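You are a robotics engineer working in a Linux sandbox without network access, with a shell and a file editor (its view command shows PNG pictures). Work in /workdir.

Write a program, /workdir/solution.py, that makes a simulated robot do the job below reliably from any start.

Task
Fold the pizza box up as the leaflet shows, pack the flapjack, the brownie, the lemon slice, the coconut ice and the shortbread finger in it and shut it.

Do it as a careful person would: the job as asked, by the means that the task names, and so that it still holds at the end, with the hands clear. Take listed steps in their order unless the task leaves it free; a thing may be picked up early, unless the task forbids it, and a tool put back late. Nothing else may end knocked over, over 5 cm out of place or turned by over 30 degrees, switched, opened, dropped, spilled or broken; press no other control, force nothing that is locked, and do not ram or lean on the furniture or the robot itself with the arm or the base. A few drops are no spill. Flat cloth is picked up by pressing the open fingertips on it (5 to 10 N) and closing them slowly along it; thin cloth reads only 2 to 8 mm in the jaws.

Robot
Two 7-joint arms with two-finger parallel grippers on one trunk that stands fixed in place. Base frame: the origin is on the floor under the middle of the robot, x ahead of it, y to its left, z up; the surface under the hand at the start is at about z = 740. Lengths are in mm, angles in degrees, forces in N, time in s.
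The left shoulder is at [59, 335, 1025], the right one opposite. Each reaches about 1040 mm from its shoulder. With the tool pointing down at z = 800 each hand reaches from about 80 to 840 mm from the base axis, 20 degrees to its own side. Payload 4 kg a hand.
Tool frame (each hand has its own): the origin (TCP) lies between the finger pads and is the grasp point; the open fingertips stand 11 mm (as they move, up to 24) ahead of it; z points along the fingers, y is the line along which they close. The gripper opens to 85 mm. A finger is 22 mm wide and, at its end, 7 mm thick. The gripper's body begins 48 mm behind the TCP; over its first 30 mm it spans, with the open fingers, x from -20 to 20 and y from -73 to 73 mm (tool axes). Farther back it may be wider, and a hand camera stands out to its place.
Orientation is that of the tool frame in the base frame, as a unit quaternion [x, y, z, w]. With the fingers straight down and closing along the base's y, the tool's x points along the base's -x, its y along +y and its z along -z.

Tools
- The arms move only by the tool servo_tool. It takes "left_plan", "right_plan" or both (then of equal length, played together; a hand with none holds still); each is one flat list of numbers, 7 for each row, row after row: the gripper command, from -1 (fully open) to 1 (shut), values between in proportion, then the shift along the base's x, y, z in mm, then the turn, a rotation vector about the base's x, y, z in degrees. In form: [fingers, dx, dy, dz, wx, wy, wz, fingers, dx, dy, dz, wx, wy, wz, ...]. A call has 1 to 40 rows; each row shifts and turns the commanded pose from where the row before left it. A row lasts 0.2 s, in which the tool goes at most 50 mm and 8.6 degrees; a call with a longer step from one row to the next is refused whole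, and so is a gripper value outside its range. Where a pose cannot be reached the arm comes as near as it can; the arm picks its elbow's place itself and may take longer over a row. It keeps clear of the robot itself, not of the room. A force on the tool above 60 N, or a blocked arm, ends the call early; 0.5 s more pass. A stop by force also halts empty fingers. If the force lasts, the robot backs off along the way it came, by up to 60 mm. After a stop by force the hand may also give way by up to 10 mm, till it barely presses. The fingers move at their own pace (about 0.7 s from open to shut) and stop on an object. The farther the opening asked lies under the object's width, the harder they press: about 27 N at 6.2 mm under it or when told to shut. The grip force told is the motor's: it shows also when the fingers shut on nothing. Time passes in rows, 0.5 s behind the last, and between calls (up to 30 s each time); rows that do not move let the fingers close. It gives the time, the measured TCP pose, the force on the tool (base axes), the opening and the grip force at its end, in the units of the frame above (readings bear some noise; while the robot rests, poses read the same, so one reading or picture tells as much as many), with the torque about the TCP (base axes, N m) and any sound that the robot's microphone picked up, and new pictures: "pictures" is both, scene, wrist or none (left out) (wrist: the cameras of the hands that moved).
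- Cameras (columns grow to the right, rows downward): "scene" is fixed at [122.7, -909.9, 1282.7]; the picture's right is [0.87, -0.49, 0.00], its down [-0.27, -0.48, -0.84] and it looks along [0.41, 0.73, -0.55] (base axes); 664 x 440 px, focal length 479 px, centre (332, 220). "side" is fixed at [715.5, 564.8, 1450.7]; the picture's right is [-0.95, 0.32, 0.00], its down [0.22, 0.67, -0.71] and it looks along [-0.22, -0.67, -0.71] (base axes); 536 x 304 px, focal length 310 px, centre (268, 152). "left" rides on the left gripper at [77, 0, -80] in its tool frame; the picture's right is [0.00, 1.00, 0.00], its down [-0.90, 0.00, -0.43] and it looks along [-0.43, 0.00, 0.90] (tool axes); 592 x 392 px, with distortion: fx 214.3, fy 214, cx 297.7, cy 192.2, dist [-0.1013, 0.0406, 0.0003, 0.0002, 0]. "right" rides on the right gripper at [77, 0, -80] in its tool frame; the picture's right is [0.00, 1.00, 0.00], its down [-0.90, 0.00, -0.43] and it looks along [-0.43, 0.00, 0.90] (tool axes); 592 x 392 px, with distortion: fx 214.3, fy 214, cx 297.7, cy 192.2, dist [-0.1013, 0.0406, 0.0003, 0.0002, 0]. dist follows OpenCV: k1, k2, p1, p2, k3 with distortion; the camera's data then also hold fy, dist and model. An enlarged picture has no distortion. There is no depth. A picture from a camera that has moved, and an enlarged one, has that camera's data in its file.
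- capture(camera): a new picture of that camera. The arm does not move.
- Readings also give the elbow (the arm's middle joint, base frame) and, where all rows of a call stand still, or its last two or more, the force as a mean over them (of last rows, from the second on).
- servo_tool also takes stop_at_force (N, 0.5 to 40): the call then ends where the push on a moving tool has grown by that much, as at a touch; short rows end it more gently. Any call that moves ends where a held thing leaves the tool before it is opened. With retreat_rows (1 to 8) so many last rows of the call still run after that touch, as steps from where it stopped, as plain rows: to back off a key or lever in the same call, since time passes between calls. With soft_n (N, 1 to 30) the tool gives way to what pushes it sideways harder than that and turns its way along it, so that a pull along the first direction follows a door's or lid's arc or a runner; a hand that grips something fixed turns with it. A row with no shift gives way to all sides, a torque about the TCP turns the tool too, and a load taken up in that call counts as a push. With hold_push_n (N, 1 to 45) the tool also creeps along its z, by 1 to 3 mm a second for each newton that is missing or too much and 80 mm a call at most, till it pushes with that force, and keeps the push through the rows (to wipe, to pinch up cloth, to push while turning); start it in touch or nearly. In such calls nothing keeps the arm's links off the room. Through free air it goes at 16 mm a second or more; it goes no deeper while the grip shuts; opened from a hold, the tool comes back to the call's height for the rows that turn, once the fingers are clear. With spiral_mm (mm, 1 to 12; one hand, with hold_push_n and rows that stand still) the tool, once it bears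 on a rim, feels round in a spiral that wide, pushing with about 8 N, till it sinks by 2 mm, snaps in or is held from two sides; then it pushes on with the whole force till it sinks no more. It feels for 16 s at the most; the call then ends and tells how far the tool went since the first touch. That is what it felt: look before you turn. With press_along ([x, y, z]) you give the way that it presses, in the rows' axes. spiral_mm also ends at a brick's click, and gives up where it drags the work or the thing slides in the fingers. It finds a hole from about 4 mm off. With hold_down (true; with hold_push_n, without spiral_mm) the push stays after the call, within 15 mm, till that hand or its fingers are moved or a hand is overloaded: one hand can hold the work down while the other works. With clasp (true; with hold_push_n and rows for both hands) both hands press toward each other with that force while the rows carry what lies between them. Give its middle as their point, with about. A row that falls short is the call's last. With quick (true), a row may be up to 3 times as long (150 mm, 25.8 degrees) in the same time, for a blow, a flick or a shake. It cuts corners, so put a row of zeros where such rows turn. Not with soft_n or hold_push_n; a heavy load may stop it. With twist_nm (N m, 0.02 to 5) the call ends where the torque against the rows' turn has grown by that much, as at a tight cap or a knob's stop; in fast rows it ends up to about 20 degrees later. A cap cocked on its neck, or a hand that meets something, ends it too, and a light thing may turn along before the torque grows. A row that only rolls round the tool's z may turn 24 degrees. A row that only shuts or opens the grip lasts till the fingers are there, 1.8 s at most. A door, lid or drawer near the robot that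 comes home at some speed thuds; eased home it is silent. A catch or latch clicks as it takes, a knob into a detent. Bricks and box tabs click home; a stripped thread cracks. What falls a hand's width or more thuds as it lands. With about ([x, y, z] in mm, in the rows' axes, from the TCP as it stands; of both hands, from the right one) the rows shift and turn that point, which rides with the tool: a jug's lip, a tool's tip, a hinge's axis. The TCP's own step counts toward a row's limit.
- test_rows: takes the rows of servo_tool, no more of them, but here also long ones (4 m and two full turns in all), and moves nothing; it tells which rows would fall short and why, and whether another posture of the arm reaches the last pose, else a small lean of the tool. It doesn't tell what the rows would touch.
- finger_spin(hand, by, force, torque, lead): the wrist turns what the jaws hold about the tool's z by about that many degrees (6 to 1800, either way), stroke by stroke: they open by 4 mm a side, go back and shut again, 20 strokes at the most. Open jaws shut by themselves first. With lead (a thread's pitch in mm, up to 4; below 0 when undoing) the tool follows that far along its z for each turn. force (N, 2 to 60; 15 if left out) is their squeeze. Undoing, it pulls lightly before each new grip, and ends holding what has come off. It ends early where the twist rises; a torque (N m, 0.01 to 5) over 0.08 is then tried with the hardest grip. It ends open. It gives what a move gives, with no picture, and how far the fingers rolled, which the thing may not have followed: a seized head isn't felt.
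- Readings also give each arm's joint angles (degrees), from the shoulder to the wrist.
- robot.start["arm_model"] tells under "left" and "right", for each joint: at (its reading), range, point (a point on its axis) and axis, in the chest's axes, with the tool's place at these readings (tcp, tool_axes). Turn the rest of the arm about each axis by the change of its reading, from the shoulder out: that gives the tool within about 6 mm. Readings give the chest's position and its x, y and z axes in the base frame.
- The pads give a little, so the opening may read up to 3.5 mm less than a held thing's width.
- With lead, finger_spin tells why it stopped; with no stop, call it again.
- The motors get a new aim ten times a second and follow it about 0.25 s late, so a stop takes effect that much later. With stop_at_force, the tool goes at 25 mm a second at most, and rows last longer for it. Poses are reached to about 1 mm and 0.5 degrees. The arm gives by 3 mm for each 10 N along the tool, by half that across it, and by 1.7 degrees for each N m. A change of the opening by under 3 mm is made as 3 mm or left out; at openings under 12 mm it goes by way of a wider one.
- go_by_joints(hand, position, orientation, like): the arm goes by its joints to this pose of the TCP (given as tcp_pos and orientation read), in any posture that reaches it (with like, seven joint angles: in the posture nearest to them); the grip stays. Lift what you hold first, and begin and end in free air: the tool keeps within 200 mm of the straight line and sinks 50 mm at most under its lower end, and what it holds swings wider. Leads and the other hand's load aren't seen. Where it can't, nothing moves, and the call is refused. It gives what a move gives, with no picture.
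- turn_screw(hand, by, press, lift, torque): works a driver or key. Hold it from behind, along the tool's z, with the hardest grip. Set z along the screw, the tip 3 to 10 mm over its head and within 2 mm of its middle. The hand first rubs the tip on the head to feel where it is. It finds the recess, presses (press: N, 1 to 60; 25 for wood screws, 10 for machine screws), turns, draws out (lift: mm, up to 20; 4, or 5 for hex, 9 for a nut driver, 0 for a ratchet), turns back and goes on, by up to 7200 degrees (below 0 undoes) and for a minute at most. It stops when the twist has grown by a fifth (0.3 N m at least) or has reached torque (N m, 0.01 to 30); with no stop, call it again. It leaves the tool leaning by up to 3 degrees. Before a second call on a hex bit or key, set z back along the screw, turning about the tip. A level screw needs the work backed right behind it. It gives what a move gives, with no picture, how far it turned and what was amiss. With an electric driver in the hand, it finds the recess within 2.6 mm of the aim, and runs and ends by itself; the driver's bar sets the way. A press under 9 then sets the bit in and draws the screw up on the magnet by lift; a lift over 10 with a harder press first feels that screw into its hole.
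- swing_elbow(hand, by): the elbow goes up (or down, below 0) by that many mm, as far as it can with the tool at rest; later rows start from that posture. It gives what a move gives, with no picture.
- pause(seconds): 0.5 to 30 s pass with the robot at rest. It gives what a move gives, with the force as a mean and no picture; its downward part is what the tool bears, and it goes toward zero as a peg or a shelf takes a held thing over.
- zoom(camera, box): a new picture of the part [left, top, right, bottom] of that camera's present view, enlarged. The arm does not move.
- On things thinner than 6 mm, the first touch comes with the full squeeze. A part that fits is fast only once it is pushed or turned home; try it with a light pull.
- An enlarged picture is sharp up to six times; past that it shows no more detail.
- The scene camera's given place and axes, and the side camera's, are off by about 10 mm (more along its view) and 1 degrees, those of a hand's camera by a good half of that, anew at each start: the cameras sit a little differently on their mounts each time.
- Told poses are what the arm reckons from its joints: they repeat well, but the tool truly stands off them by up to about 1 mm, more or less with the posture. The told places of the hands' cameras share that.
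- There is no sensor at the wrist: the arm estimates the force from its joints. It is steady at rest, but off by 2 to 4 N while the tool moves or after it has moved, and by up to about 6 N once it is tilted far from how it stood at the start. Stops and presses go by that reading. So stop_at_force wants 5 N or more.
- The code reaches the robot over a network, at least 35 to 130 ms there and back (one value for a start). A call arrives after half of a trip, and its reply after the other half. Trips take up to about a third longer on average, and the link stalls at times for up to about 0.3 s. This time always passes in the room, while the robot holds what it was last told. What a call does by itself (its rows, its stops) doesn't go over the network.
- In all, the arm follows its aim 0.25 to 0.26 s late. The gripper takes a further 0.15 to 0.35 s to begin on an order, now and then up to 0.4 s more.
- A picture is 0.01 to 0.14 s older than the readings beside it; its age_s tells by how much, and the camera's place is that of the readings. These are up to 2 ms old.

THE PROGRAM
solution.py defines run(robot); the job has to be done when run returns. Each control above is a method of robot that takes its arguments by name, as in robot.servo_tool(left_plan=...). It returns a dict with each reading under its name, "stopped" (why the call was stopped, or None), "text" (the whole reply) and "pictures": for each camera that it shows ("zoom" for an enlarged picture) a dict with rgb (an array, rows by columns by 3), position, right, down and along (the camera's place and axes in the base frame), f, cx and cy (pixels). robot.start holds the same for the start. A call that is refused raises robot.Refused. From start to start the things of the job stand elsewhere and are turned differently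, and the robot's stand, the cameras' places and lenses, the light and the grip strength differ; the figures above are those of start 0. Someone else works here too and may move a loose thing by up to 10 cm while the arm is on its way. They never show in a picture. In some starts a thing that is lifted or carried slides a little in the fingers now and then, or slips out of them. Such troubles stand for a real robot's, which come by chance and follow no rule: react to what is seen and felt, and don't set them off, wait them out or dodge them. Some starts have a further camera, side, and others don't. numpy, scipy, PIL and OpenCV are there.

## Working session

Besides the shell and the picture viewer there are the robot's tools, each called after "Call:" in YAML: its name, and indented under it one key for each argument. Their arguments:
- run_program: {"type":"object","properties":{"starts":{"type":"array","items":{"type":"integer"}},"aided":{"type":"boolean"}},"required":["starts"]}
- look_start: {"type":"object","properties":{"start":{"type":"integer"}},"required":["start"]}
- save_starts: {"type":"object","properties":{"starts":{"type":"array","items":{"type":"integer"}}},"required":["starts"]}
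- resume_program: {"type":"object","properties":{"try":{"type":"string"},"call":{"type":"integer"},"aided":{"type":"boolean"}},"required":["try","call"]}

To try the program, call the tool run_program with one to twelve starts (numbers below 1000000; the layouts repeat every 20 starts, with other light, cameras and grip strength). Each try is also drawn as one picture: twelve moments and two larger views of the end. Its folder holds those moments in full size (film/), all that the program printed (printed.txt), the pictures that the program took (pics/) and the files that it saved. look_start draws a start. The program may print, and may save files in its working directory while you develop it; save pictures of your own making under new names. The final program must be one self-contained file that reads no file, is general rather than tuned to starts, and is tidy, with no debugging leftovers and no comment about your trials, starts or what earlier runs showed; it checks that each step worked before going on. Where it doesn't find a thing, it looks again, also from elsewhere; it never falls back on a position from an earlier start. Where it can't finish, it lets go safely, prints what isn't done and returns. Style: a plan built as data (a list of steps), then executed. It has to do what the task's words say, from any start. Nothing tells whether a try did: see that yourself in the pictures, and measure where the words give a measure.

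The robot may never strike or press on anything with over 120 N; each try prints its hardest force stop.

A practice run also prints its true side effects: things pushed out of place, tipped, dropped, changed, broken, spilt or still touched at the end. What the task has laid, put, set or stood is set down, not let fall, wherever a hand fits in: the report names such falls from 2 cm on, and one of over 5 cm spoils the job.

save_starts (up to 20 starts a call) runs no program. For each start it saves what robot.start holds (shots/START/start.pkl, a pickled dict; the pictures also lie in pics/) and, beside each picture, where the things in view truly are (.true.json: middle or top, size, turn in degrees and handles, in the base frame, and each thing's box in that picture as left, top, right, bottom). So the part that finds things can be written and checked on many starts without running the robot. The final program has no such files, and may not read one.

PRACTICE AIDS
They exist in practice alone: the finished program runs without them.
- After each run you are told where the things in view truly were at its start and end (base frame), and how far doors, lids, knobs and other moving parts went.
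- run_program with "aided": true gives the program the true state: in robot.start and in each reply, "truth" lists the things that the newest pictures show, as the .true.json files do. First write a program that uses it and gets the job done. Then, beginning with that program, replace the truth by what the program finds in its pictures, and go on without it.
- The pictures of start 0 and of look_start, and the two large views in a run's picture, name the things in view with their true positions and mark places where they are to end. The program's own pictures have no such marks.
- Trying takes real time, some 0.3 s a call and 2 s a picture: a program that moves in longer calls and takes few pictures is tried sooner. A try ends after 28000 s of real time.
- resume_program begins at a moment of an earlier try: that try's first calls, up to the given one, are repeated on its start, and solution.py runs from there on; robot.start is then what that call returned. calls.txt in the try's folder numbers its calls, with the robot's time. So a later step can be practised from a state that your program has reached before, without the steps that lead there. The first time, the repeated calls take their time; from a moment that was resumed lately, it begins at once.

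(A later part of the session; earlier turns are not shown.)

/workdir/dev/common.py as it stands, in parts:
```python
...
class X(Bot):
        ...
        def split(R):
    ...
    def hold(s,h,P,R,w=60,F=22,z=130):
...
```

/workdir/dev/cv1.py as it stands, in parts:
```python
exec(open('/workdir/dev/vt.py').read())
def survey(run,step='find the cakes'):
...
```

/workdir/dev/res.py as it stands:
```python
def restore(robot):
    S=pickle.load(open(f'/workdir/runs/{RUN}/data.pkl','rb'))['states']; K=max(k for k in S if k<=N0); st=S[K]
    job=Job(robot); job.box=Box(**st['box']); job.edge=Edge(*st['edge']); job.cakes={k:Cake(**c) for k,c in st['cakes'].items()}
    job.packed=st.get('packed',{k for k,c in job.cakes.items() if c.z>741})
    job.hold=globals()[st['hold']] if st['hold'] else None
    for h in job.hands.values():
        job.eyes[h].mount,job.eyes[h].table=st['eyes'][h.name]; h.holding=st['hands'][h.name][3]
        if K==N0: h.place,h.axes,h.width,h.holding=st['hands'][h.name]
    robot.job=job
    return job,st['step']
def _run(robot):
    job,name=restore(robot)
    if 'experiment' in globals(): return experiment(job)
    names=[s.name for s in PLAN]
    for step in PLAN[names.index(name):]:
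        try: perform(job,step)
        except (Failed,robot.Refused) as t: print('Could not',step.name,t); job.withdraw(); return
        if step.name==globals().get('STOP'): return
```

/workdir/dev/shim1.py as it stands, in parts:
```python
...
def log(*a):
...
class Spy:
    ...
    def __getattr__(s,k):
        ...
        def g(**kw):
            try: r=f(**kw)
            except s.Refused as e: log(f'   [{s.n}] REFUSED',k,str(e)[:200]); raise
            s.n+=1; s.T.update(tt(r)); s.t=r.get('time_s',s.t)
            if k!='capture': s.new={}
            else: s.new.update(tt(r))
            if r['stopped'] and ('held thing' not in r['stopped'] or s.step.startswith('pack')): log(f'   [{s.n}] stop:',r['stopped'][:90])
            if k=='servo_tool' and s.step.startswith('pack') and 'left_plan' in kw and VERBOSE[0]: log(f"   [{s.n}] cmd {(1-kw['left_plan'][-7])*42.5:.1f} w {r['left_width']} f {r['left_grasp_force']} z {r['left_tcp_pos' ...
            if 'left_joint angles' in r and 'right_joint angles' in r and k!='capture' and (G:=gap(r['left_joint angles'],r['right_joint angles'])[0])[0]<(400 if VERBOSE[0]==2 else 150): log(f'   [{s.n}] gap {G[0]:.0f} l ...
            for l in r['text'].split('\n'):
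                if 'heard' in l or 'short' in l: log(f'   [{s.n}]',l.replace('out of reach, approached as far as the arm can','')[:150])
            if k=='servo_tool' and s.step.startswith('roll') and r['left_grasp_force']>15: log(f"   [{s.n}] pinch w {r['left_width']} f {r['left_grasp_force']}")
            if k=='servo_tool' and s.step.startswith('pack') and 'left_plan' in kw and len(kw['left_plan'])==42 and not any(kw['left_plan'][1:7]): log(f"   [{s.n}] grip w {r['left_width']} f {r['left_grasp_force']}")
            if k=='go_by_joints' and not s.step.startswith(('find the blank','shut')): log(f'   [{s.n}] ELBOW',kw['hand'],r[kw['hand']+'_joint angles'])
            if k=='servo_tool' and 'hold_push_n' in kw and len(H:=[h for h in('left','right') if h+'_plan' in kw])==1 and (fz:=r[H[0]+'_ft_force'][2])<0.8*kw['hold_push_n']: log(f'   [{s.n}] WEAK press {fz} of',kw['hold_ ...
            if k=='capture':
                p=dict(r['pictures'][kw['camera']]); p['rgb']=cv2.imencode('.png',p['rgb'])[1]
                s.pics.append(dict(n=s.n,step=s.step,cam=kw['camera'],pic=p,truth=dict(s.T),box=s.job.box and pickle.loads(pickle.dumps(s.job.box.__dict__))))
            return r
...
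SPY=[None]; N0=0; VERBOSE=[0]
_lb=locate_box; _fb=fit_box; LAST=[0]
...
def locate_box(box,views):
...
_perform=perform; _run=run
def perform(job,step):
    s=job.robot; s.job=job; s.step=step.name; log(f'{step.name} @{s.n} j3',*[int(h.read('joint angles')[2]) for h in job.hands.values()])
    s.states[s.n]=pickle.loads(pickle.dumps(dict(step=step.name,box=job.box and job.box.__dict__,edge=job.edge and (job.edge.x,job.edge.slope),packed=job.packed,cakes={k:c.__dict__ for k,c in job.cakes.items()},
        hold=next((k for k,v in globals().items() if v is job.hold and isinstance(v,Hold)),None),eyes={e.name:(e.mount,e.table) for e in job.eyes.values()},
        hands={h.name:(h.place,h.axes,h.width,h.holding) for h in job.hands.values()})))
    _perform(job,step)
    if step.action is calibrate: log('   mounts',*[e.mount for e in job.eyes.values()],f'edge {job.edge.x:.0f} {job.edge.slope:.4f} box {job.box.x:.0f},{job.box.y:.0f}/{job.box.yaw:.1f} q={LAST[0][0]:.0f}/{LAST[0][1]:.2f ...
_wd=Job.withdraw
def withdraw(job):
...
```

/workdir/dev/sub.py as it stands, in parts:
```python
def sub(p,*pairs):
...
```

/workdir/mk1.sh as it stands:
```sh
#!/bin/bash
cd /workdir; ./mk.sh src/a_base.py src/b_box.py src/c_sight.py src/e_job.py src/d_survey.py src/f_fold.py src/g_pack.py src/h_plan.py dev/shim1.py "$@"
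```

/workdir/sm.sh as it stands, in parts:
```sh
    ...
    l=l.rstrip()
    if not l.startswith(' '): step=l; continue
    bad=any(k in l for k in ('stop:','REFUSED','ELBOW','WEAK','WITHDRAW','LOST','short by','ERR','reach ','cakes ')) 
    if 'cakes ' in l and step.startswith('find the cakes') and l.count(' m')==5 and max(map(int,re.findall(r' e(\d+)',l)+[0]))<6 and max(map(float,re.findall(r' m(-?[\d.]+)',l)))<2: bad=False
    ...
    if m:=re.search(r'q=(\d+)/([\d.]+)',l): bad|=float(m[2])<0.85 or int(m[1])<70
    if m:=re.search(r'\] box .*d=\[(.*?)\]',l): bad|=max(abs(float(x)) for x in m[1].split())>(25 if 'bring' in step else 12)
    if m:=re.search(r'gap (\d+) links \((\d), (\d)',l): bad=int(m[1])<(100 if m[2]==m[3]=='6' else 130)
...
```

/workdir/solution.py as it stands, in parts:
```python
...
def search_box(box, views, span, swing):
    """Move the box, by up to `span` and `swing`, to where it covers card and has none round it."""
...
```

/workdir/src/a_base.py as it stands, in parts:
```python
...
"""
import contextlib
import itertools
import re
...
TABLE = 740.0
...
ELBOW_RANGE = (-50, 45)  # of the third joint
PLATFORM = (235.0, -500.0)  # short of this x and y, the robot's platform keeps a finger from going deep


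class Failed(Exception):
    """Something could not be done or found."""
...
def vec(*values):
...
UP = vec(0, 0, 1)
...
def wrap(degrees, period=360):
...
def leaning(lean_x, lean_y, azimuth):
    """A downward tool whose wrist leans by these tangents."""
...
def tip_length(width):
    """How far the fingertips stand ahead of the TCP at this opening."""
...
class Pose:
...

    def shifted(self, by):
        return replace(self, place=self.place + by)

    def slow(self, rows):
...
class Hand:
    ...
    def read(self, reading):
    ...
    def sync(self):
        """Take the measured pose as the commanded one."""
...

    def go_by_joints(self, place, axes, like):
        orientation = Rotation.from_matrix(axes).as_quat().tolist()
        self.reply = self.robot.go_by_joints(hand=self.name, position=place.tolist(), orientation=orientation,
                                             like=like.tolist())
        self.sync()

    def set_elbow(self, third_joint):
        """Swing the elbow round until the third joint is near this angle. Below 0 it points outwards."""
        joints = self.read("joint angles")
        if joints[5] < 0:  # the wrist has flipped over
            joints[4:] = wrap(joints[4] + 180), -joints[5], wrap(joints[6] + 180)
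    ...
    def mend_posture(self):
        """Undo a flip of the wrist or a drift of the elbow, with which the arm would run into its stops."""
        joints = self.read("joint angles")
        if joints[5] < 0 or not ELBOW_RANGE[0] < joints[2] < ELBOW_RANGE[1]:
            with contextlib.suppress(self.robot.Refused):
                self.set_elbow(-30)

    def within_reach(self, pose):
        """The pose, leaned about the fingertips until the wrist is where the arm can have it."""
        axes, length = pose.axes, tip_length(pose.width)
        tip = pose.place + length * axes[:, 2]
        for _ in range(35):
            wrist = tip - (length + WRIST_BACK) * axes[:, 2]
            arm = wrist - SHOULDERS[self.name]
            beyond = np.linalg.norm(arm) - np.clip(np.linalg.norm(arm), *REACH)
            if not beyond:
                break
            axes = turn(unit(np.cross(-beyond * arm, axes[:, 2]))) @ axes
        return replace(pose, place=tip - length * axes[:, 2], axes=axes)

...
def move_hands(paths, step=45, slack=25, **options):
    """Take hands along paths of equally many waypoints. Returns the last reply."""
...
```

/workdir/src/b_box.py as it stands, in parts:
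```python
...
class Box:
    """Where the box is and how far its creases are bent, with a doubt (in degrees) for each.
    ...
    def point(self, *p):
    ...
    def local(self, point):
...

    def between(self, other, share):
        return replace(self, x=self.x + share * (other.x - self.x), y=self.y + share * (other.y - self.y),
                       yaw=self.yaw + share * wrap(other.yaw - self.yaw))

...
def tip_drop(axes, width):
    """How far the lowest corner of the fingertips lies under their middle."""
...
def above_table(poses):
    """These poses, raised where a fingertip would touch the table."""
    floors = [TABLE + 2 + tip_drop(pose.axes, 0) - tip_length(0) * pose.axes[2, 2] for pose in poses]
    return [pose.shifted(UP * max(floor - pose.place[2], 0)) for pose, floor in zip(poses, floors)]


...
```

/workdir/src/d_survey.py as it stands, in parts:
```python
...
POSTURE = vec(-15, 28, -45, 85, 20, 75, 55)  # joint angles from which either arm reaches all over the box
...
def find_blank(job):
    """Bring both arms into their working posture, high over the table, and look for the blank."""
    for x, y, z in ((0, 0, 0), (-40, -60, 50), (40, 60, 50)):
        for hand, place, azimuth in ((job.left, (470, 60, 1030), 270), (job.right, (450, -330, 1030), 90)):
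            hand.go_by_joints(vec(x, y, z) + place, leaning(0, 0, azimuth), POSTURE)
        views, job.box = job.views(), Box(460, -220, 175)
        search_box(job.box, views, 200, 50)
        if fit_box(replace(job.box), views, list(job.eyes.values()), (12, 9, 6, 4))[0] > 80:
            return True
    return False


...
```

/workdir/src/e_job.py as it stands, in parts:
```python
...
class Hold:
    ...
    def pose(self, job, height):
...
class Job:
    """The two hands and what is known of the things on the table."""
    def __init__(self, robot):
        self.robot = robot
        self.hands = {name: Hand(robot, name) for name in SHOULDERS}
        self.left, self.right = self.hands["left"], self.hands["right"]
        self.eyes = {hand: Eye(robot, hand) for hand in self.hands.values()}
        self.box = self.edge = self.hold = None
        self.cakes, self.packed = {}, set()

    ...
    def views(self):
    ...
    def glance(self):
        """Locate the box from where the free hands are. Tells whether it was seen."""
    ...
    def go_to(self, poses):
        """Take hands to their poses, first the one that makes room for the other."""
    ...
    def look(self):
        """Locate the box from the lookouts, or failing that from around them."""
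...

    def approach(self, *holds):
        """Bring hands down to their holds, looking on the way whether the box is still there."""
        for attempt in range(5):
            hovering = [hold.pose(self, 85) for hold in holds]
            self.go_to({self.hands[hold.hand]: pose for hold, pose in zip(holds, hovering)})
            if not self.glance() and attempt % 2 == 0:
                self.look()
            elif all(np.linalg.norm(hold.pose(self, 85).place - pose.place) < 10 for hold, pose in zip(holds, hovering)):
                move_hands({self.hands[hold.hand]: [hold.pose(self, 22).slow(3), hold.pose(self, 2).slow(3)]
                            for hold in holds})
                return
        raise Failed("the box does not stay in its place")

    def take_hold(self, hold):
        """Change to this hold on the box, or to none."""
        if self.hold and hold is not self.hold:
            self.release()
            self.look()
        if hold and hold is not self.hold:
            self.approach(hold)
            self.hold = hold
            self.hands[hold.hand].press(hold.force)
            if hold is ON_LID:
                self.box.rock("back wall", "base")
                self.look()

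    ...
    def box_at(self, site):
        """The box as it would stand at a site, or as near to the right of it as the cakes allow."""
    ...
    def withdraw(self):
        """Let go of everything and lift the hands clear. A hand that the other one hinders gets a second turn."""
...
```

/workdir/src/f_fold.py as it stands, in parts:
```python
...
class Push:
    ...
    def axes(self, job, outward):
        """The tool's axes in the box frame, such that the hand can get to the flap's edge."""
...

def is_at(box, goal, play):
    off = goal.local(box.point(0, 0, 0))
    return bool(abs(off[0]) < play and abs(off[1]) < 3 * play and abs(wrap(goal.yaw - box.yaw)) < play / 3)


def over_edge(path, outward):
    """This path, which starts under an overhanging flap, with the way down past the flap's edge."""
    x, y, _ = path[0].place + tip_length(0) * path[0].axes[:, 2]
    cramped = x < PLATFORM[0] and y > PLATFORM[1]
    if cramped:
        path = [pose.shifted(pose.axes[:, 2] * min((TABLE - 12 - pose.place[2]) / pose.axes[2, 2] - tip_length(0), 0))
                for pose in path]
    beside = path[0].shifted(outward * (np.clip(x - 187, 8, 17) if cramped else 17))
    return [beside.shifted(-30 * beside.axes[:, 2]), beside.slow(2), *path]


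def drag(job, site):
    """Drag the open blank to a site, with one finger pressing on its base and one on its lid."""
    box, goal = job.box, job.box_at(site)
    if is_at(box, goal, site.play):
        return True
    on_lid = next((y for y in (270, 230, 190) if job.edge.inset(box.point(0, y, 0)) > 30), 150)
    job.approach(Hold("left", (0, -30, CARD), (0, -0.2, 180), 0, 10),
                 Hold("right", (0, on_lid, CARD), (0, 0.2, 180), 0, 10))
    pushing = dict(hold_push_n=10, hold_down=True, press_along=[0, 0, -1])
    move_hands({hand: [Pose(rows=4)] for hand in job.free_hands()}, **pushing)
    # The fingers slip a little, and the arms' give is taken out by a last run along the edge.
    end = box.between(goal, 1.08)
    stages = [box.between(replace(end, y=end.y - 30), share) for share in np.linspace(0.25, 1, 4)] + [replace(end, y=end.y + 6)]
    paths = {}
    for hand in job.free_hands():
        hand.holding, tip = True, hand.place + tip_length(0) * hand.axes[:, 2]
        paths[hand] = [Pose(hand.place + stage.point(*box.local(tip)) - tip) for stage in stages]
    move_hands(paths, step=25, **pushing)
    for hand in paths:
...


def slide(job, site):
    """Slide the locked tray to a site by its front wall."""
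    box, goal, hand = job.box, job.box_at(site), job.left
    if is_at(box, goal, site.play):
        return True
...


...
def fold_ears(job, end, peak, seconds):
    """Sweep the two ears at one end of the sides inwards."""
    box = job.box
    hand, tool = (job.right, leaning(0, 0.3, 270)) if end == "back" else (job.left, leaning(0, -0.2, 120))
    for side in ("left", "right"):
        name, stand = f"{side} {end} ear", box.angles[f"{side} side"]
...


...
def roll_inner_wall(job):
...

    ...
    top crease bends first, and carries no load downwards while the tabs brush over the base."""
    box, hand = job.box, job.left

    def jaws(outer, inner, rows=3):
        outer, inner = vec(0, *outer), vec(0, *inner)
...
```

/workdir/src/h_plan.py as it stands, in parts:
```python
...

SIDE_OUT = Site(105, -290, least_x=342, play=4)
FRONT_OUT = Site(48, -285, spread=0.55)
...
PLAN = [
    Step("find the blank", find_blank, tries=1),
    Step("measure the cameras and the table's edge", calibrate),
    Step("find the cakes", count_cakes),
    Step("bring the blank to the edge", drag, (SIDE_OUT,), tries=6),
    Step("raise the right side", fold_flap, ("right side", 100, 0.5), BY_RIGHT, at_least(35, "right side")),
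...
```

```bash
cd /workdir; cat > /tmp/e.py <<'E'
import sys; sys.path.insert(0,'/workdir/dev')
from sub import *
between('f_fold.py','def is_at(','def drag(','''def over_edge(path, outward):
    """This path, which starts under an overhanging flap, with the way down past the flap's edge."""
    x, y, _ = path[0].tip()
    clearance = 17
    if x < PLATFORM[0] and y > PLATFORM[1]:
        path = [pose.shifted(pose.axes[:, 2] * min((TABLE - 12 - pose.tip()[2]) / pose.axes[2, 2], 0)) for pose in path]
        clearance = min(path[0].tip()[0] - NEAREST_TIP, clearance)
    beside = path[0].shifted(outward * clearance)
    return [beside.shifted(-30 * beside.axes[:, 2]), beside.slow(2), *path]


''')
s=open('/workdir/src/f_fold.py').read()
s=s.replace("is_at(box, goal, ","box.is_at(goal, ")
s=s.replace("    box, goal = job.box, job.box_at(site)\n","    box = job.box\n    goal = job.goal = job.box_at(site)\n")
s=s.replace("    box, goal, hand = job.box, job.box_at(site), job.left\n","    box, hand = job.box, job.left\n    goal = job.goal = job.box_at(site)\n")
open('/workdir/src/f_fold.py','w').write(s)
sub('b_box.py',('''    def between(self, other, share):''','''    def is_at(self, other, play):
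        """Whether the box stands like the other one, within `play` sideways and three times that lengthways."""
        aside, ahead, _ = np.abs(other.local(self.point(0, 0, 0)))
        return bool(aside < play and ahead < 3 * play and abs(wrap(other.yaw - self.yaw)) < play / 3)

    def between(self, other, share):'''),
('''    floors = [TABLE + 2 + tip_drop(pose.axes, 0) - tip_length(0) * pose.axes[2, 2] for pose in poses]
    return [pose.shifted(UP * max(floor - pose.place[2], 0)) for pose, floor in zip(poses, floors)]
''','''    return [pose.shifted(UP * max(TABLE + 2 + tip_drop(pose.axes, 0) - pose.tip()[2], 0)) for pose in poses]
'''))
sub('a_base.py',('''    def shifted(self, by):''','''    def tip(self):
        return self.place + tip_length(self.width) * self.axes[:, 2]

    def shifted(self, by):'''),
('''        axes, length = pose.axes, tip_length(pose.width)
        tip = pose.place + length * axes[:, 2]
''','''        axes, tip, length = pose.axes, pose.tip(), tip_length(pose.width)
'''),
('''keeps a finger from going deep
''','''keeps a finger from going deep
NEAREST_TIP = 187.0  # the least x of a fingertip there
'''),
('''        self.reply = self.robot.go_by_joints(hand=self.name, position=place.tolist(), orientation=orientation,
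                                             like=like.tolist())
        self.sync()
''','''        try:
            self.reply = self.robot.go_by_joints(hand=self.name, position=place.tolist(), orientation=orientation,
                                                 like=like.tolist())
        except self.robot.Refused:
            return False
        self.sync()
        return True
'''),
('''    def go_by_joints(self, place, axes, like):
''','''    def go_by_joints(self, place, axes, like):
        """Go to a pose in the posture nearest to the joint angles `like`. Tells whether there was a way."""
'''),
('''            with contextlib.suppress(self.robot.Refused):
                self.set_elbow(-30)
''','''            self.set_elbow(-30)
'''),
('import contextlib\n',''))
between('d_survey.py','    for x, y, z in ((0, 0, 0)','        search_box(job.box','''    lookouts = (job.right, vec(450, -330, 1030), 90), (job.left, vec(470, 60, 1030), 270)
    for shift in ((0, 0, 0), (-40, -60, 50), (40, 60, 50), (0, 30, 0)):
        if not all([hand.go_by_joints(place + shift, leaning(0, 0, azimuth), POSTURE)
                    for hand, place, azimuth in lookouts]):
            continue
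        views, job.box = job.views(), Box(460, -220, 175)
''')
between('e_job.py','    def approach(','    def take_hold','''    def has_moved(self):
        """Whether a quick look shows the box somewhere else. From close up, it may show too little to tell."""
        seen = replace(self.box)
        return locate_box(seen, self.views()) and not seen.is_at(self.box, 8)

    def approach(self, *holds):
        """Bring hands down to their holds, looking twice on the way whether the box is still there."""
        def poses(height):
            return {self.hands[hold.hand]: hold.pose(self, height) for hold in holds}

        for attempt in range(6):
            self.go_to(poses(85))
            if not self.glance() and attempt % 2 == 0:
                self.look()
            elif all(np.linalg.norm(hand.place - pose.place) < 10 for hand, pose in poses(85).items()):
                move_hands({hand: [pose.slow(3)] for hand, pose in poses(22).items()})
                if not self.has_moved():
                    move_hands({hand: [pose.slow(3)] for hand, pose in poses(2).items()})
                    return
                self.look()
        raise Failed("the box does not stay in its place")

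''')
sub('e_job.py',('self.box = self.edge = self.hold = None','self.box = self.goal = self.edge = self.hold = None'))
between('h_plan.py','def perform(',None,'''def perform(job, step, placing=None):
    """Do a step. If the box has left the site where the step `placing` put it, put it back first."""
    reason = "it did not come out right"
    for _ in range(step.tries):
        try:
            job.take_hold(step.hold)
            if placing and not job.box.is_at(job.goal, placing.arguments[0].play + 12):
                perform(job, placing)
                job.take_hold(step.hold)
            worked = step.action(job, *step.arguments) is not False
            if step.angles:
                job.look()
        except Failed as trouble:
            worked, reason = False, str(trouble)
            job.withdraw()
            job.box.doubts.update(dict.fromkeys(step.angles, 30))
            job.look()
        if worked and all(low <= job.box.angles[name] <= high for name, (low, high) in step.angles.items()):
            return
    raise Failed(reason)


def run(robot):
    job, placing = Job(robot), None
    for index, step in enumerate(PLAN):
        places = step.action in (drag, slide)
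        try:
            perform(job, step, None if places else placing)
        except (Failed, robot.Refused) as trouble:
            print(f"Could not {step.name}: {trouble}.")
            print("Not done:", "; ".join(later.name for later in PLAN[index:]))
            job.withdraw()
            return
        placing = step if places else placing
    print("The box is folded, packed and shut.")
''')
sub('h_plan.py',('least_x=342','least_x=343'))
p='/workdir/dev/shim1.py'; s=open(p).read()
s=s.replace("def perform(job,step):","def perform(job,step,placing=None):").replace("    _perform(job,step)","    _perform(job,step,placing)")
s=s.replace("dict(step=step.name,box=","dict(step=step.name,goal=job.goal and job.goal.__dict__,box=")
s=s.replace("_wd=Job.withdraw","""def has_moved(job):
    seen=replace(job.box); ok=_lb(seen,job.views()); d=vec(seen.x-job.box.x,seen.y-job.box.y,seen.yaw-job.box.yaw)
    if not ok or np.abs(d*(1,1,3)).max()>3: log(f'   [{SPY[0].n}] CLOSE look {ok} d={d} q={LAST[0][0]:.0f}/{LAST[0][1]:.2f}')
    return ok and not seen.is_at(job.box,8)
Job.has_moved=has_moved
_wd=Job.withdraw""")
s=s.replace("<0.8*kw['hold_push_n']","<0.6*kw['hold_push_n']")
open(p,'w').write(s)
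p='/workdir/sm.sh'; s=open(p).read().replace("'stop:',","'stop:','CLOSE',").replace("l.count(' m')==5 and max(map(int,re.findall(r' e(\\d+)',l)+[0]))<6 and max(map(float,re.findall(r' m(-?[\\d.]+)',l)))<2:","l.count(' m')==5 and max(map(int,re.findall(r' e(\\d+)',l)+[0]))<6 and max(map(float,re.findall(r' m(-?[\\d.]+)',l)))<2.2:").replace("(25 if 'bring' in step else 12)","(36 if 'bring' in step or 'slide' in step else 12)").replace("step=l; continue","step=l.split(' j3')[0]; continue")
open(p,'w').write(s)
p='/workdir/dev/res.py'; s=open(p).read()
s=s.replace("    job.hold=globals()","    job.goal=Box(**(st.get('goal') or st['box']))\n    job.hold=globals()")
s=s.replace("        try: perform(job,step)","        prev=[s for s in PLAN[:PLAN.index(step)+1] if s.action in (drag,slide)]\n        try: perform(job,step,prev[-1] if prev and prev[-1] is not step else None)")
open(p,'w').write(s)
E
python /tmp/e.py; ./mk1.sh; python -m pyflakes solution.py 2>/dev/null | head; python -c "import ast;ast.parse(open('solution.py').read())"; grep -n "set_elbow" src/*.py
```

```text
src/a_base.py:179:    def set_elbow(self, third_joint):
src/a_base.py:190:            self.set_elbow(-30)
src/f_fold.py:255:    right.set_elbow(-55)  # out of the way of the left wrist
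```

Call:
run_program:
  starts: [31,46,14,19,36,20]

```text
start 31: the program ran to its end; ended at 800 s after 477 calls; force stops 0; side effects: none; picture: runs/076_start31/film.png
truly, at the start (base frame, mm): pizza box middle [489.0, -180.0, 741.0], turned 148.0 degrees; flapjack middle [400.0, 201.0, 749.0], turned 163.0 degrees; pizza box inside top [488.0, -182.0, 743.0], turned 148.0 degrees; brownie middle [432.0, 289.0, 750.0], turned -68.0 degrees; lemon slice middle [582.0, 66.0, 750.0], turned -153.0 degrees; coconut ice middle [491.0, 73.0, 750.0], turned -70.0 degrees; shortbread finger middle [535.0, 316.0, 748.0], turned 137.0 degrees; pizza box right side middle [391.0, -119.0, 741.0], turned to 0.0 degrees (shut 90.0, open 0.0); pizza box right front ear middle [456.0, -15.0, 741.0], turned to -0.0 degrees (shut 90.0, open 0.0); pizza box front wall middle [553.0, -78.0, 741.0], turned to -0.0 degrees (shut 90.0, open 0.0); pizza box wall top middle [568.0, -55.0, 741.0], turned to -0.0 degrees (shut 90.0, open 0.0); pizza box right back ear middle [327.0, -220.0, 741.0], turned to 0.0 degrees (shut 90.0, open 0.0); pizza box back wall middle [424.0, -282.0, 741.0], turned to -0.0 degrees (shut 90.0, open 0.0); pizza box inner wall middle [582.0, -32.0, 741.0], turned to 0.0 degrees (shut 90.0, open 0.0); pizza box left side middle [586.0, -242.0, 741.0], turned to 0.0 degrees (shut 90.0, open 0.0); pizza box left front ear middle [652.0, -138.0, 741.0], turned to -0.0 degrees (shut 90.0, open 0.0)
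truly, at the end (base frame, mm): pizza box middle [456.0, -115.0, 741.0], turned 164.0 degrees; flapjack middle [480.0, -165.0, 752.0], turned -106.0 degrees; pizza box inside top [456.0, -117.0, 743.0], turned 164.0 degrees; brownie middle [407.0, -158.0, 753.0], turned -106.0 degrees; lemon slice middle [501.0, -89.0, 753.0], turned -106.0 degrees; coconut ice middle [435.0, -54.0, 753.0], turned -16.0 degrees; shortbread finger middle [423.0, -105.0, 751.0], turned 164.0 degrees; pizza box wall top middle [481.0, -25.0, 790.0], turned to 80.9 degrees (shut 90.0, open 0.0); pizza box front wall middle [482.0, -22.0, 766.0], turned to 89.5 degrees (shut 90.0, open 0.0); pizza box inner wall middle [480.0, -29.0, 767.0], turned to 98.1 degrees (shut 90.0, open 0.0); pizza box lid flap middle [478.0, -36.0, 765.0], turned to 101.6 degrees (shut 90.0, open 0.0); pizza box right front ear middle [421.0, -8.0, 766.0], turned to 89.6 degrees (shut 90.0, open 0.0); pizza box back wall middle [430.0, -208.0, 766.0], turned to 90.7 degrees (shut 90.0, open 0.0); pizza box left front ear middle [541.0, -42.0, 766.0], turned to 89.6 degrees (shut 90.0, open 0.0); pizza box right back ear middle [370.0, -183.0, 766.0], turned to 99.2 degrees (shut 90.0, open 0.0); pizza box lid middle [455.0, -119.0, 787.0], turned to 90.9 degrees (shut 90.0, open 0.0)
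truly, parts that move: pizza box right side turns from 90 (shut) to 0 (open) degrees: 0 at the start, 0 to 145.9 on the way, 89.6 at the end; pizza box right front ear turns from 90 (shut) to 0 (open) degrees: -0 at the start, -27.2 to 143.6 on the way, 89.6 at the end; pizza box front wall turns from 90 (shut) to 0 (open) degrees: -0 at the start, -0 to 92.5 on the way, 89.5 at the end; pizza box wall top turns from 90 (shut) to 0 (open) degrees: -0 at the start, -0 to 98.6 on the way, 80.9 at the end; pizza box right back ear turns from 90 (shut) to 0 (open) degrees: 0 at the start, -27.1 to 169.3 on the way, 99.2 at the end; pizza box back wall turns from 90 (shut) to 0 (open) degrees: -0 at the start, -0.2 to 90.7 on the way, 90.7 at the end; pizza box inner wall turns from 90 (shut) to 0 (open) degrees: 0 at the start, 0 to 108.7 on the way, 98.1 at the end; pizza box left side turns from 90 (shut) to 0 (open) degrees: 0 at the start, -0.1 to 146.7 on the way, 89.8 at the end
The box is folded, packed and shut.

start 46: the program ran to its end; ended at 831 s after 459 calls; force stops 0; side effects: none; picture: runs/076_start46/film.png
truly, at the start (base frame, mm): pizza box middle [360.0, -161.0, 741.0], turned -163.0 degrees; flapjack middle [434.0, 159.0, 749.0], turned -28.0 degrees; pizza box inside top [361.0, -163.0, 743.0], turned -163.0 degrees; brownie middle [276.0, 90.0, 750.0], turned -93.0 degrees; lemon slice middle [403.0, 247.0, 750.0], turned 40.0 degrees; coconut ice middle [605.0, 200.0, 750.0], turned 29.0 degrees; shortbread finger middle [590.0, 64.0, 748.0], turned 76.0 degrees; box leaflet middle [698.0, -231.0, 873.0], turned -89.0 degrees; pizza box left back ear middle [505.0, -244.0, 741.0], turned to 0.0 degrees (shut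 90.0, open 0.0); pizza box left side middle [471.0, -128.0, 741.0], turned to 0.0 degrees (shut 90.0, open 0.0); pizza box left lid wing middle [530.0, -361.0, 741.0], turned to 0.0 degrees (shut 90.0, open 0.0); pizza box back wall middle [395.0, -277.0, 741.0], turned to -0.0 degrees (shut 90.0, open 0.0); pizza box lid middle [427.0, -388.0, 741.0], turned to 0.0 degrees (shut 90.0, open 0.0); pizza box left front ear middle [436.0, -11.0, 741.0], turned to -0.0 degrees (shut 90.0, open 0.0); pizza box right back ear middle [284.0, -309.0, 741.0], turned to 0.0 degrees (shut 90.0, open 0.0); pizza box lid flap middle [459.0, -494.0, 741.0], turned to 0.0 degrees (shut 90.0, open 0.0)
truly, at the end (base frame, mm): pizza box middle [458.0, -117.0, 741.0], turned 166.0 degrees; flapjack middle [484.0, -168.0, 752.0], turned -104.0 degrees; pizza box inside top [458.0, -119.0, 743.0], turned 166.0 degrees; brownie middle [411.0, -161.0, 753.0], turned -13.0 degrees; lemon slice middle [501.0, -92.0, 753.0], turned 76.0 degrees; coconut ice middle [436.0, -57.0, 753.0], turned -14.0 degrees; shortbread finger middle [422.0, -107.0, 751.0], turned 166.0 degrees; pizza box wall top middle [480.0, -26.0, 790.0], turned to 80.6 degrees (shut 90.0, open 0.0); pizza box front wall middle [481.0, -23.0, 766.0], turned to 89.5 degrees (shut 90.0, open 0.0); pizza box inner wall middle [479.0, -30.0, 767.0], turned to 98.5 degrees (shut 90.0, open 0.0); pizza box lid flap middle [478.0, -37.0, 765.0], turned to 102.3 degrees (shut 90.0, open 0.0); pizza box right front ear middle [419.0, -11.0, 766.0], turned to 89.6 degrees (shut 90.0, open 0.0); pizza box back wall middle [435.0, -211.0, 766.0], turned to 90.7 degrees (shut 90.0, open 0.0); pizza box right back ear middle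 [374.0, -189.0, 766.0], turned to 96.0 degrees (shut 90.0, open 0.0); pizza box left front ear middle [541.0, -41.0, 766.0], turned to 89.6 degrees (shut 90.0, open 0.0); pizza box left back ear middle [500.0, -220.0, 766.0], turned to 96.7 degrees (shut 90.0, open 0.0)
truly, parts that move: pizza box left back ear turns from 90 (shut) to 0 (open) degrees: 0 at the start, -27.9 to 164.5 on the way, 96.7 at the end; pizza box left side turns from 90 (shut) to 0 (open) degrees: 0 at the start, -0.1 to 146.6 on the way, 89.5 at the end; pizza box left lid wing turns from 90 (shut) to 0 (open) degrees: 0 at the start, -0.2 to 103.2 on the way, 87.7 at the end; pizza box back wall turns from 90 (shut) to 0 (open) degrees: -0 at the start, -0.1 to 90.7 on the way, 90.7 at the end; pizza box lid turns from 90 (shut) to 0 (open) degrees: 0 at the start, -2.7 to 91 on the way, 91 at the end; pizza box left front ear turns from 90 (shut) to 0 (open) degrees: -0 at the start, -27.9 to 147.5 on the way, 89.6 at the end; pizza box right back ear turns from 90 (shut) to 0 (open) degrees: 0 at the start, -27.6 to 163.5 on the way, 96 at the end; pizza box lid flap turns from 90 (shut) to 0 (open) degrees: 0 at the start, 0 to 171 on the way, 102.3 at the end
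The box is folded, packed and shut.

start 14: the program ran to its end; ended at 825 s after 476 calls; force stops 0; side effects: none; picture: runs/076_start14/film.png
truly, at the start (base frame, mm): pizza box middle [538.0, -176.0, 741.0], turned 156.0 degrees; flapjack middle [542.0, 126.0, 749.0], turned 30.0 degrees; pizza box inside top [537.0, -178.0, 743.0], turned 156.0 degrees; brownie middle [400.0, 29.0, 750.0], turned 32.0 degrees; lemon slice middle [660.0, 71.0, 750.0], turned 120.0 degrees; coconut ice middle [396.0, 157.0, 750.0], turned -68.0 degrees; shortbread finger middle [646.0, 167.0, 748.0], turned -131.0 degrees; pizza box right side middle [433.0, -129.0, 741.0], turned to 0.0 degrees (shut 90.0, open 0.0); pizza box back wall middle [488.0, -286.0, 741.0], turned to -0.0 degrees (shut 90.0, open 0.0); pizza box left side middle [643.0, -224.0, 741.0], turned to 0.0 degrees (shut 90.0, open 0.0); pizza box front wall middle [588.0, -67.0, 741.0], turned to -0.0 degrees (shut 90.0, open 0.0); pizza box right back ear middle [383.0, -238.0, 741.0], turned to 0.0 degrees (shut 90.0, open 0.0); pizza box wall top middle [599.0, -42.0, 741.0], turned to -0.0 degrees (shut 90.0, open 0.0); pizza box right front ear middle [483.0, -17.0, 741.0], turned to -0.0 degrees (shut 90.0, open 0.0); pizza box left back ear middle [593.0, -334.0, 741.0], turned to 0.0 degrees (shut 90.0, open 0.0); pizza box inner wall middle [610.0, -17.0, 741.0], turned to 0.0 degrees (shut 90.0, open 0.0)
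truly, at the end (base frame, mm): pizza box middle [456.0, -115.0, 741.0], turned 164.0 degrees; flapjack middle [481.0, -166.0, 752.0], turned 74.0 degrees; pizza box inside top [456.0, -117.0, 743.0], turned 164.0 degrees; brownie middle [409.0, -158.0, 753.0], turned -15.0 degrees; lemon slice middle [500.0, -92.0, 753.0], turned 74.0 degrees; coconut ice middle [436.0, -56.0, 753.0], turned -17.0 degrees; shortbread finger middle [424.0, -105.0, 751.0], turned -16.0 degrees; pizza box wall top middle [481.0, -25.0, 790.0], turned to 76.8 degrees (shut 90.0, open 0.0); pizza box inner wall middle [480.0, -29.0, 767.0], turned to 102.1 degrees (shut 90.0, open 0.0); pizza box front wall middle [482.0, -22.0, 766.0], turned to 89.6 degrees (shut 90.0, open 0.0); pizza box lid flap middle [478.0, -36.0, 766.0], turned to 102.3 degrees (shut 90.0, open 0.0); pizza box right front ear middle [421.0, -9.0, 766.0], turned to 89.6 degrees (shut 90.0, open 0.0); pizza box back wall middle [430.0, -208.0, 766.0], turned to 90.7 degrees (shut 90.0, open 0.0); pizza box right back ear middle [370.0, -184.0, 766.0], turned to 97.8 degrees (shut 90.0, open 0.0); pizza box left front ear middle [541.0, -42.0, 766.0], turned to 89.6 degrees (shut 90.0, open 0.0); pizza box left back ear middle [495.0, -220.0, 766.0], turned to 95.9 degrees (shut 90.0, open 0.0)
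truly, parts that move: pizza box right side turns from 90 (shut) to 0 (open) degrees: 0 at the start, 0 to 144.2 on the way, 89.4 at the end; pizza box back wall turns from 90 (shut) to 0 (open) degrees: -0 at the start, -0.2 to 90.7 on the way, 90.7 at the end; pizza box left side turns from 90 (shut) to 0 (open) degrees: 0 at the start, -0.1 to 146.5 on the way, 89.4 at the end; pizza box front wall turns from 90 (shut) to 0 (open) degrees: -0 at the start, -0 to 92.4 on the way, 89.6 at the end; pizza box right back ear turns from 90 (shut) to 0 (open) degrees: 0 at the start, -22.5 to 166.9 on the way, 97.8 at the end; pizza box wall top turns from 90 (shut) to 0 (open) degrees: -0 at the start, -0 to 83.6 on the way, 76.8 at the end; pizza box right front ear turns from 90 (shut) to 0 (open) degrees: -0 at the start, -22.6 to 145.2 on the way, 89.6 at the end; pizza box left back ear turns from 90 (shut) to 0 (open) degrees: 0 at the start, -27.9 to 162.8 on the way, 95.9 at the end
The box is folded, packed and shut.

start 19: the program ran to its end; ended at 775 s after 458 calls; force stops 0; side effects: none; picture: runs/076_start19/film.png
truly, at the start (base frame, mm): pizza box middle [501.0, -216.0, 741.0], turned 144.0 degrees; flapjack middle [643.0, 120.0, 749.0], turned 128.0 degrees; pizza box inside top [500.0, -217.0, 743.0], turned 144.0 degrees; brownie middle [486.0, 177.0, 750.0], turned 118.0 degrees; lemon slice middle [635.0, 43.0, 750.0], turned 168.0 degrees; coconut ice middle [379.0, 22.0, 750.0], turned 40.0 degrees; shortbread finger middle [375.0, 132.0, 748.0], turned 99.0 degrees; pizza box front wall middle [571.0, -117.0, 741.0], turned to -0.0 degrees (shut 90.0, open 0.0); pizza box right side middle [407.0, -148.0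, 741.0], turned to 0.0 degrees (shut 90.0, open 0.0); pizza box left side middle [595.0, -283.0, 741.0], turned to 0.0 degrees (shut 90.0, open 0.0); pizza box back wall middle [431.0, -314.0, 741.0], turned to -0.0 degrees (shut 90.0, open 0.0); pizza box wall top middle [587.0, -95.0, 741.0], turned to -0.0 degrees (shut 90.0, open 0.0); pizza box right front ear middle [478.0, -49.0, 741.0], turned to -0.0 degrees (shut 90.0, open 0.0); pizza box left front ear middle [666.0, -183.0, 741.0], turned to -0.0 degrees (shut 90.0, open 0.0); pizza box inner wall middle [603.0, -73.0, 741.0], turned to 0.0 degrees (shut 90.0, open 0.0); pizza box right back ear middle [337.0, -246.0, 741.0], turned to 0.0 degrees (shut 90.0, open 0.0)
truly, at the end (base frame, mm): pizza box middle [462.0, -116.0, 741.0], turned 167.0 degrees; flapjack middle [488.0, -166.0, 752.0], turned 77.0 degrees; pizza box inside top [462.0, -118.0, 743.0], turned 167.0 degrees; brownie middle [416.0, -160.0, 753.0], turned 77.0 degrees; lemon slice middle [507.0, -91.0, 753.0], turned 77.0 degrees; coconut ice middle [440.0, -57.0, 753.0], turned -13.0 degrees; shortbread finger middle [429.0, -106.0, 751.0], turned 167.0 degrees; pizza box wall top middle [484.0, -25.0, 790.0], turned to 77.2 degrees (shut 90.0, open 0.0); pizza box inner wall middle [483.0, -29.0, 767.0], turned to 101.7 degrees (shut 90.0, open 0.0); pizza box front wall middle [485.0, -22.0, 766.0], turned to 89.6 degrees (shut 90.0, open 0.0); pizza box lid flap middle [481.0, -36.0, 768.0], turned to 102.0 degrees (shut 90.0, open 0.0); pizza box right front ear middle [423.0, -11.0, 766.0], turned to 89.6 degrees (shut 90.0, open 0.0); pizza box back wall middle [440.0, -210.0, 766.0], turned to 90.8 degrees (shut 90.0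, open 0.0); pizza box right back ear middle [379.0, -189.0, 766.0], turned to 96.8 degrees (shut 90.0, open 0.0); pizza box left front ear middle [545.0, -40.0, 766.0], turned to 89.6 degrees (shut 90.0, open 0.0); pizza box lid middle [461.0, -120.0, 788.0], turned to 90.1 degrees (shut 90.0, open 0.0)
truly, parts that move: pizza box front wall turns from 90 (shut) to 0 (open) degrees: -0 at the start, -0 to 92.6 on the way, 89.6 at the end; pizza box right side turns from 90 (shut) to 0 (open) degrees: 0 at the start, 0 to 143.8 on the way, 89.3 at the end; pizza box left side turns from 90 (shut) to 0 (open) degrees: 0 at the start, -0.1 to 145.9 on the way, 89.3 at the end; pizza box back wall turns from 90 (shut) to 0 (open) degrees: -0 at the start, -0.2 to 90.8 on the way, 90.8 at the end; pizza box wall top turns from 90 (shut) to 0 (open) degrees: -0 at the start, -0 to 86 on the way, 77.2 at the end; pizza box right front ear turns from 90 (shut) to 0 (open) degrees: -0 at the start, -21.5 to 145.4 on the way, 89.6 at the end; pizza box left front ear turns from 90 (shut) to 0 (open) degrees: -0 at the start, -27.5 to 147.8 on the way, 89.6 at the end; pizza box inner wall turns from 90 (shut) to 0 (open) degrees: 0 at the start, 0 to 108.3 on the way, 101.7 at the end
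The box is folded, packed and shut.

start 36: the program ran to its end; ended at 745 s after 421 calls; force stops 0; side effects: none; picture: runs/076_start36/film.png
truly, at the start (base frame, mm): pizza box middle [427.0, -295.0, 741.0], turned -176.0 degrees; flapjack middle [625.0, -96.0, 749.0], turned -177.0 degrees; pizza box inside top [427.0, -297.0, 743.0], turned -176.0 degrees; brownie middle [475.0, 204.0, 750.0], turned -2.0 degrees; lemon slice middle [590.0, 62.0, 750.0], turned -37.0 degrees; coconut ice middle [458.0, 42.0, 750.0], turned 46.0 degrees; shortbread finger middle [351.0, 108.0, 748.0], turned -14.0 degrees; pizza box left side middle [542.0, -288.0, 741.0], turned to 0.0 degrees (shut 90.0, open 0.0); pizza box front wall middle [419.0, -175.0, 741.0], turned to -0.0 degrees (shut 90.0, open 0.0); pizza box back wall middle [435.0, -416.0, 741.0], turned to -0.0 degrees (shut 90.0, open 0.0); pizza box left front ear middle [534.0, -166.0, 741.0], turned to -0.0 degrees (shut 90.0, open 0.0); pizza box wall top middle [418.0, -147.0, 741.0], turned to -0.0 degrees (shut 90.0, open 0.0); pizza box left back ear middle [550.0, -408.0, 741.0], turned to 0.0 degrees (shut 90.0, open 0.0); pizza box right side middle [312.0, -302.0, 741.0], turned to 0.0 degrees (shut 90.0, open 0.0); pizza box inner wall middle [416.0, -120.0, 741.0], turned to 0.0 degrees (shut 90.0, open 0.0); pizza box right front ear middle [304.0, -180.0, 741.0], turned to -0.0 degrees (shut 90.0, open 0.0)
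truly, at the end (base frame, mm): pizza box middle [458.0, -116.0, 741.0], turned 165.0 degrees; flapjack middle [481.0, -165.0, 752.0], turned 75.0 degrees; pizza box inside top [457.0, -118.0, 743.0], turned 165.0 degrees; brownie middle [410.0, -159.0, 753.0], turned -14.0 degrees; lemon slice middle [502.0, -92.0, 753.0], turned -105.0 degrees; coconut ice middle [436.0, -56.0, 753.0], turned -15.0 degrees; shortbread finger middle [423.0, -105.0, 751.0], turned -15.0 degrees; pizza box wall top middle [482.0, -26.0, 790.0], turned to 80.7 degrees (shut 90.0, open 0.0); pizza box front wall middle [483.0, -22.0, 766.0], turned to 89.5 degrees (shut 90.0, open 0.0); pizza box inner wall middle [481.0, -29.0, 767.0], turned to 98.4 degrees (shut 90.0, open 0.0); pizza box lid flap middle [479.0, -37.0, 766.0], turned to 102.7 degrees (shut 90.0, open 0.0); pizza box right front ear middle [421.0, -10.0, 766.0], turned to 89.6 degrees (shut 90.0, open 0.0); pizza box back wall middle [433.0, -209.0, 766.0], turned to 90.7 degrees (shut 90.0, open 0.0); pizza box left front ear middle [542.0, -42.0, 766.0], turned to 89.6 degrees (shut 90.0, open 0.0); pizza box right back ear middle [372.0, -186.0, 766.0], turned to 97.3 degrees (shut 90.0, open 0.0); pizza box left back ear middle [497.0, -220.0, 766.0], turned to 95.9 degrees (shut 90.0, open 0.0)
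truly, parts that move: pizza box left side turns from 90 (shut) to 0 (open) degrees: 0 at the start, 0 to 146.4 on the way, 89.6 at the end; pizza box front wall turns from 90 (shut) to 0 (open) degrees: -0 at the start, -0 to 92.5 on the way, 89.5 at the end; pizza box back wall turns from 90 (shut) to 0 (open) degrees: -0 at the start, -0.2 to 90.7 on the way, 90.7 at the end; pizza box left front ear turns from 90 (shut) to 0 (open) degrees: -0 at the start, -27.9 to 148.1 on the way, 89.6 at the end; pizza box wall top turns from 90 (shut) to 0 (open) degrees: -0 at the start, -0 to 98.5 on the way, 80.7 at the end; pizza box left back ear turns from 90 (shut) to 0 (open) degrees: 0 at the start, -27.9 to 162 on the way, 95.9 at the end; pizza box right side turns from 90 (shut) to 0 (open) degrees: 0 at the start, 0 to 144.3 on the way, 89.5 at the end; pizza box inner wall turns from 90 (shut) to 0 (open) degrees: 0 at the start, 0 to 108.8 on the way, 98.4 at the end
The box is folded, packed and shut.

start 20: the program ran to its end; ended at 240 s after 160 calls; force stops 0; side effects: none; picture: runs/076_start20/film.png
truly, at the start (base frame, mm): pizza box middle [543.0, -259.0, 741.0], turned 143.0 degrees; flapjack middle [649.0, 249.0, 749.0], turned 63.0 degrees; pizza box inside top [542.0, -260.0, 743.0], turned 143.0 degrees; brownie middle [488.0, 184.0, 750.0], turned 104.0 degrees; lemon slice middle [507.0, 18.0, 750.0], turned -170.0 degrees; coconut ice middle [630.0, 157.0, 750.0], turned -179.0 degrees; shortbread finger middle [676.0, 99.0, 748.0], turned 16.0 degrees; pizza box right side middle [450.0, -190.0, 741.0], turned to 0.0 degrees (shut 90.0, open 0.0); pizza box right front ear middle [523.0, -92.0, 741.0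], turned to -0.0 degrees (shut 90.0, open 0.0); pizza box right back ear middle [379.0, -287.0, 741.0], turned to 0.0 degrees (shut 90.0, open 0.0); pizza box front wall middle [615.0, -162.0, 741.0], turned to -0.0 degrees (shut 90.0, open 0.0); pizza box wall top middle [632.0, -140.0, 741.0], turned to -0.0 degrees (shut 90.0, open 0.0); pizza box inner wall middle [648.0, -118.0, 741.0], turned to 0.0 degrees (shut 90.0, open 0.0); pizza box back wall middle [471.0, -356.0, 741.0], turned to -0.0 degrees (shut 90.0, open 0.0); pizza box left side middle [636.0, -328.0, 741.0], turned to -0.0 degrees (shut 90.0, open 0.0); pizza box right lid wing middle [315.0, -388.0, 741.0], turned to 0.0 degrees (shut 90.0, open 0.0)
truly, at the end (base frame, mm): pizza box middle [490.0, -286.0, 742.0], turned 178.0 degrees; flapjack middle [649.0, 249.0, 749.0], turned 63.0 degrees; pizza box inside top [490.0, -288.0, 743.0], turned 178.0 degrees; brownie middle [488.0, 184.0, 750.0], turned 104.0 degrees; lemon slice middle [507.0, 18.0, 750.0], turned -170.0 degrees; coconut ice middle [630.0, 157.0, 750.0], turned -179.0 degrees; shortbread finger middle [676.0, 99.0, 748.0], turned 16.0 degrees; pizza box right front ear middle [388.0, -160.0, 760.0], turned to -0.2 degrees (shut 90.0, open 0.0); pizza box right back ear middle [378.0, -402.0, 760.0], turned to -0.1 degrees (shut 90.0, open 0.0); pizza box wall top middle [496.0, -138.0, 742.0], turned to -0.0 degrees (shut 90.0, open 0.0); pizza box inner wall middle [497.0, -112.0, 742.0], turned to 0.0 degrees (shut 90.0, open 0.0); pizza box front wall middle [495.0, -166.0, 742.0], turned to 0.1 degrees (shut 90.0, open 0.0); pizza box back wall middle [485.0, -407.0, 742.0], turned to -0.1 degrees (shut 90.0, open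 0.0); pizza box lid middle [480.0, -523.0, 741.0], turned to 0.0 degrees (shut 90.0, open 0.0); pizza box right lid wing middle [374.0, -521.0, 742.0], turned to 0.1 degrees (shut 90.0, open 0.0); pizza box left back ear middle [598.0, -411.0, 750.0], turned to 1.2 degrees (shut 90.0, open 0.0)
truly, parts that move: pizza box right side turns from 90 (shut) to 0 (open) degrees: 0 at the start, 0 to 92.8 on the way, 48.9 at the end; pizza box right front ear turns from 90 (shut) to 0 (open) degrees: -0 at the start, -0.2 to -0 on the way, -0.2 at the end; pizza box right back ear turns from 90 (shut) to 0 (open) degrees: 0 at the start, -0.1 to 0.1 on the way, -0.1 at the end; pizza box front wall turns from 90 (shut) to 0 (open) degrees: -0 at the start, -0 to 0.3 on the way, 0.1 at the end; pizza box wall top turns from 90 (shut) to 0 (open) degrees: -0 at the start, -0 to -0 on the way, -0 at the end; pizza box inner wall turns from 90 (shut) to 0 (open) degrees: 0 at the start, 0 to 0 on the way, 0 at the end; pizza box back wall turns from 90 (shut) to 0 (open) degrees: -0 at the start, -2.3 to 0.4 on the way, -0.1 at the end; pizza box left side turns from 90 (shut) to 0 (open) degrees: -0 at the start, -0.1 to 29.4 on the way, 19.9 at the end
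Could not break the far creases: it did not come out right.
Not done: break the far creases; set the right side upright; raise the left side; set the left side upright; fold the back ears in; fold the front ears in; bring the front panels over the edge; raise the front wall; roll the inner wall down and lock it; bring the lid's wing over the edge; press the back ears home; raise the back wall; fold the left wing; fold the right wing; raise the lid's flap; fold the lid's flap over; slide the box back onto the table; pack the flapjack; pack the brownie; pack the lemon slice; pack the coconut ice; pack the shortbread finger; bring the box between the hands; shut the lid
```

```bash
cd /workdir; ./sm.sh $(ls runs | grep ^076)
```

```text
== 076_start14 end 476 825.0 real 1284
  slide the box back onto th | [353] box 371,-256/180.2 d=[-4. 38. -0.] q=455/1.00  BW=15
== 076_start19 end 458 775.1 real 1231
  fold the left wing @281 | [294] CLOSE look True d=[ 6.5 -3.  -1.3] q=243/0.84
  pack the flapjack @349 | [355] stop: stopped in row 6 (left hand): the held thing left the tool; the commanded pose is now the
  pack the flapjack @349 | [355] grip w 30.8 f 0.1
  pack the brownie @364 | [378] brow misfit 2.23 d=[-1.  -0.5  2.3]
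  pack the coconut ice @392 | [399] stop: stopped in row 7 (left hand): the held thing left the tool; the commanded pose is now the
== 076_start20 end 160 240.0 real 378
  find the cakes @12 | [20] cakes fl 648,250 m1.6 co 629,158 m1.2 br 487,185 m2.2 le 506,19 m1.8 sh 676,100 m1.7
  bring the blank to the edg | [65] CLOSE look False d=[0. 0. 0.] q=92/0.61
  break the far creases @90 | WITHDRAW it did not come out right
== 076_start31 end 477 800.2 real 1222
  pack the flapjack @365 | [371] stop: stopped in row 6 (left hand): the held thing left the tool; the commanded pose is now the
  pack the brownie @380 | [387] stop: stopped in row 8 (left hand): the held thing left the tool; the commanded pose is now the
  pack the brownie @380 | [395] brow misfit 2.40 d=[-3.8 -3.2 11.2]
  pack the shortbread finger | [429] stop: stopped in row 6 (left hand): the held thing left the tool; the commanded pose is now the
  pack the shortbread finger | [429] grip w 25.2 f 0.1
== 076_start36 end 421 745.0 real 1154
  fold the left wing @246 | [258] CLOSE look True d=[ 4.1 -0.9 -0.5] q=190/0.71
  pack the flapjack @312 | [318] stop: stopped in row 6 (left hand): the held thing left the tool; the commanded pose is now the
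  pack the flapjack @312 | [318] grip w 26.4 f 14.5
  pack the brownie @327 | [333] stop: stopped in row 6 (left hand): the held thing left the tool; the commanded pose is now the
  pack the brownie @327 | [333] grip w 35.9 f 12.5
  pack the brownie @327 | [342] brow misfit 2.36 d=[-3.  -0.8 -5. ]
== 076_start46 end 459 830.5 real 1270
  slide the box back onto th | [322] box 273,-311/180.7 d=[-2. 39. -0.] q=372/0.98  BW=16
  pack the brownie @352 | [358] stop: stopped in row 6 (left hand): the held thing left the tool; the commanded pose is now the
  pack the lemon slice @367 | [371] lemo misfit 3.59 d=[-26.2   7.8 -14. ]
  pack the lemon slice @367 | [379] cakes co 606,202 m1.6 le 360,286 m1.7 sh 591,64 m1.6
  pack the shortbread finger | [413] stop: stopped in row 6 (left hand): the held thing left the tool; the commanded pose is now the
  pack the shortbread finger | [413] grip w 25.1 f 0.0
  shut the lid @437 | [446] WEAK press 6.2 of 12
```

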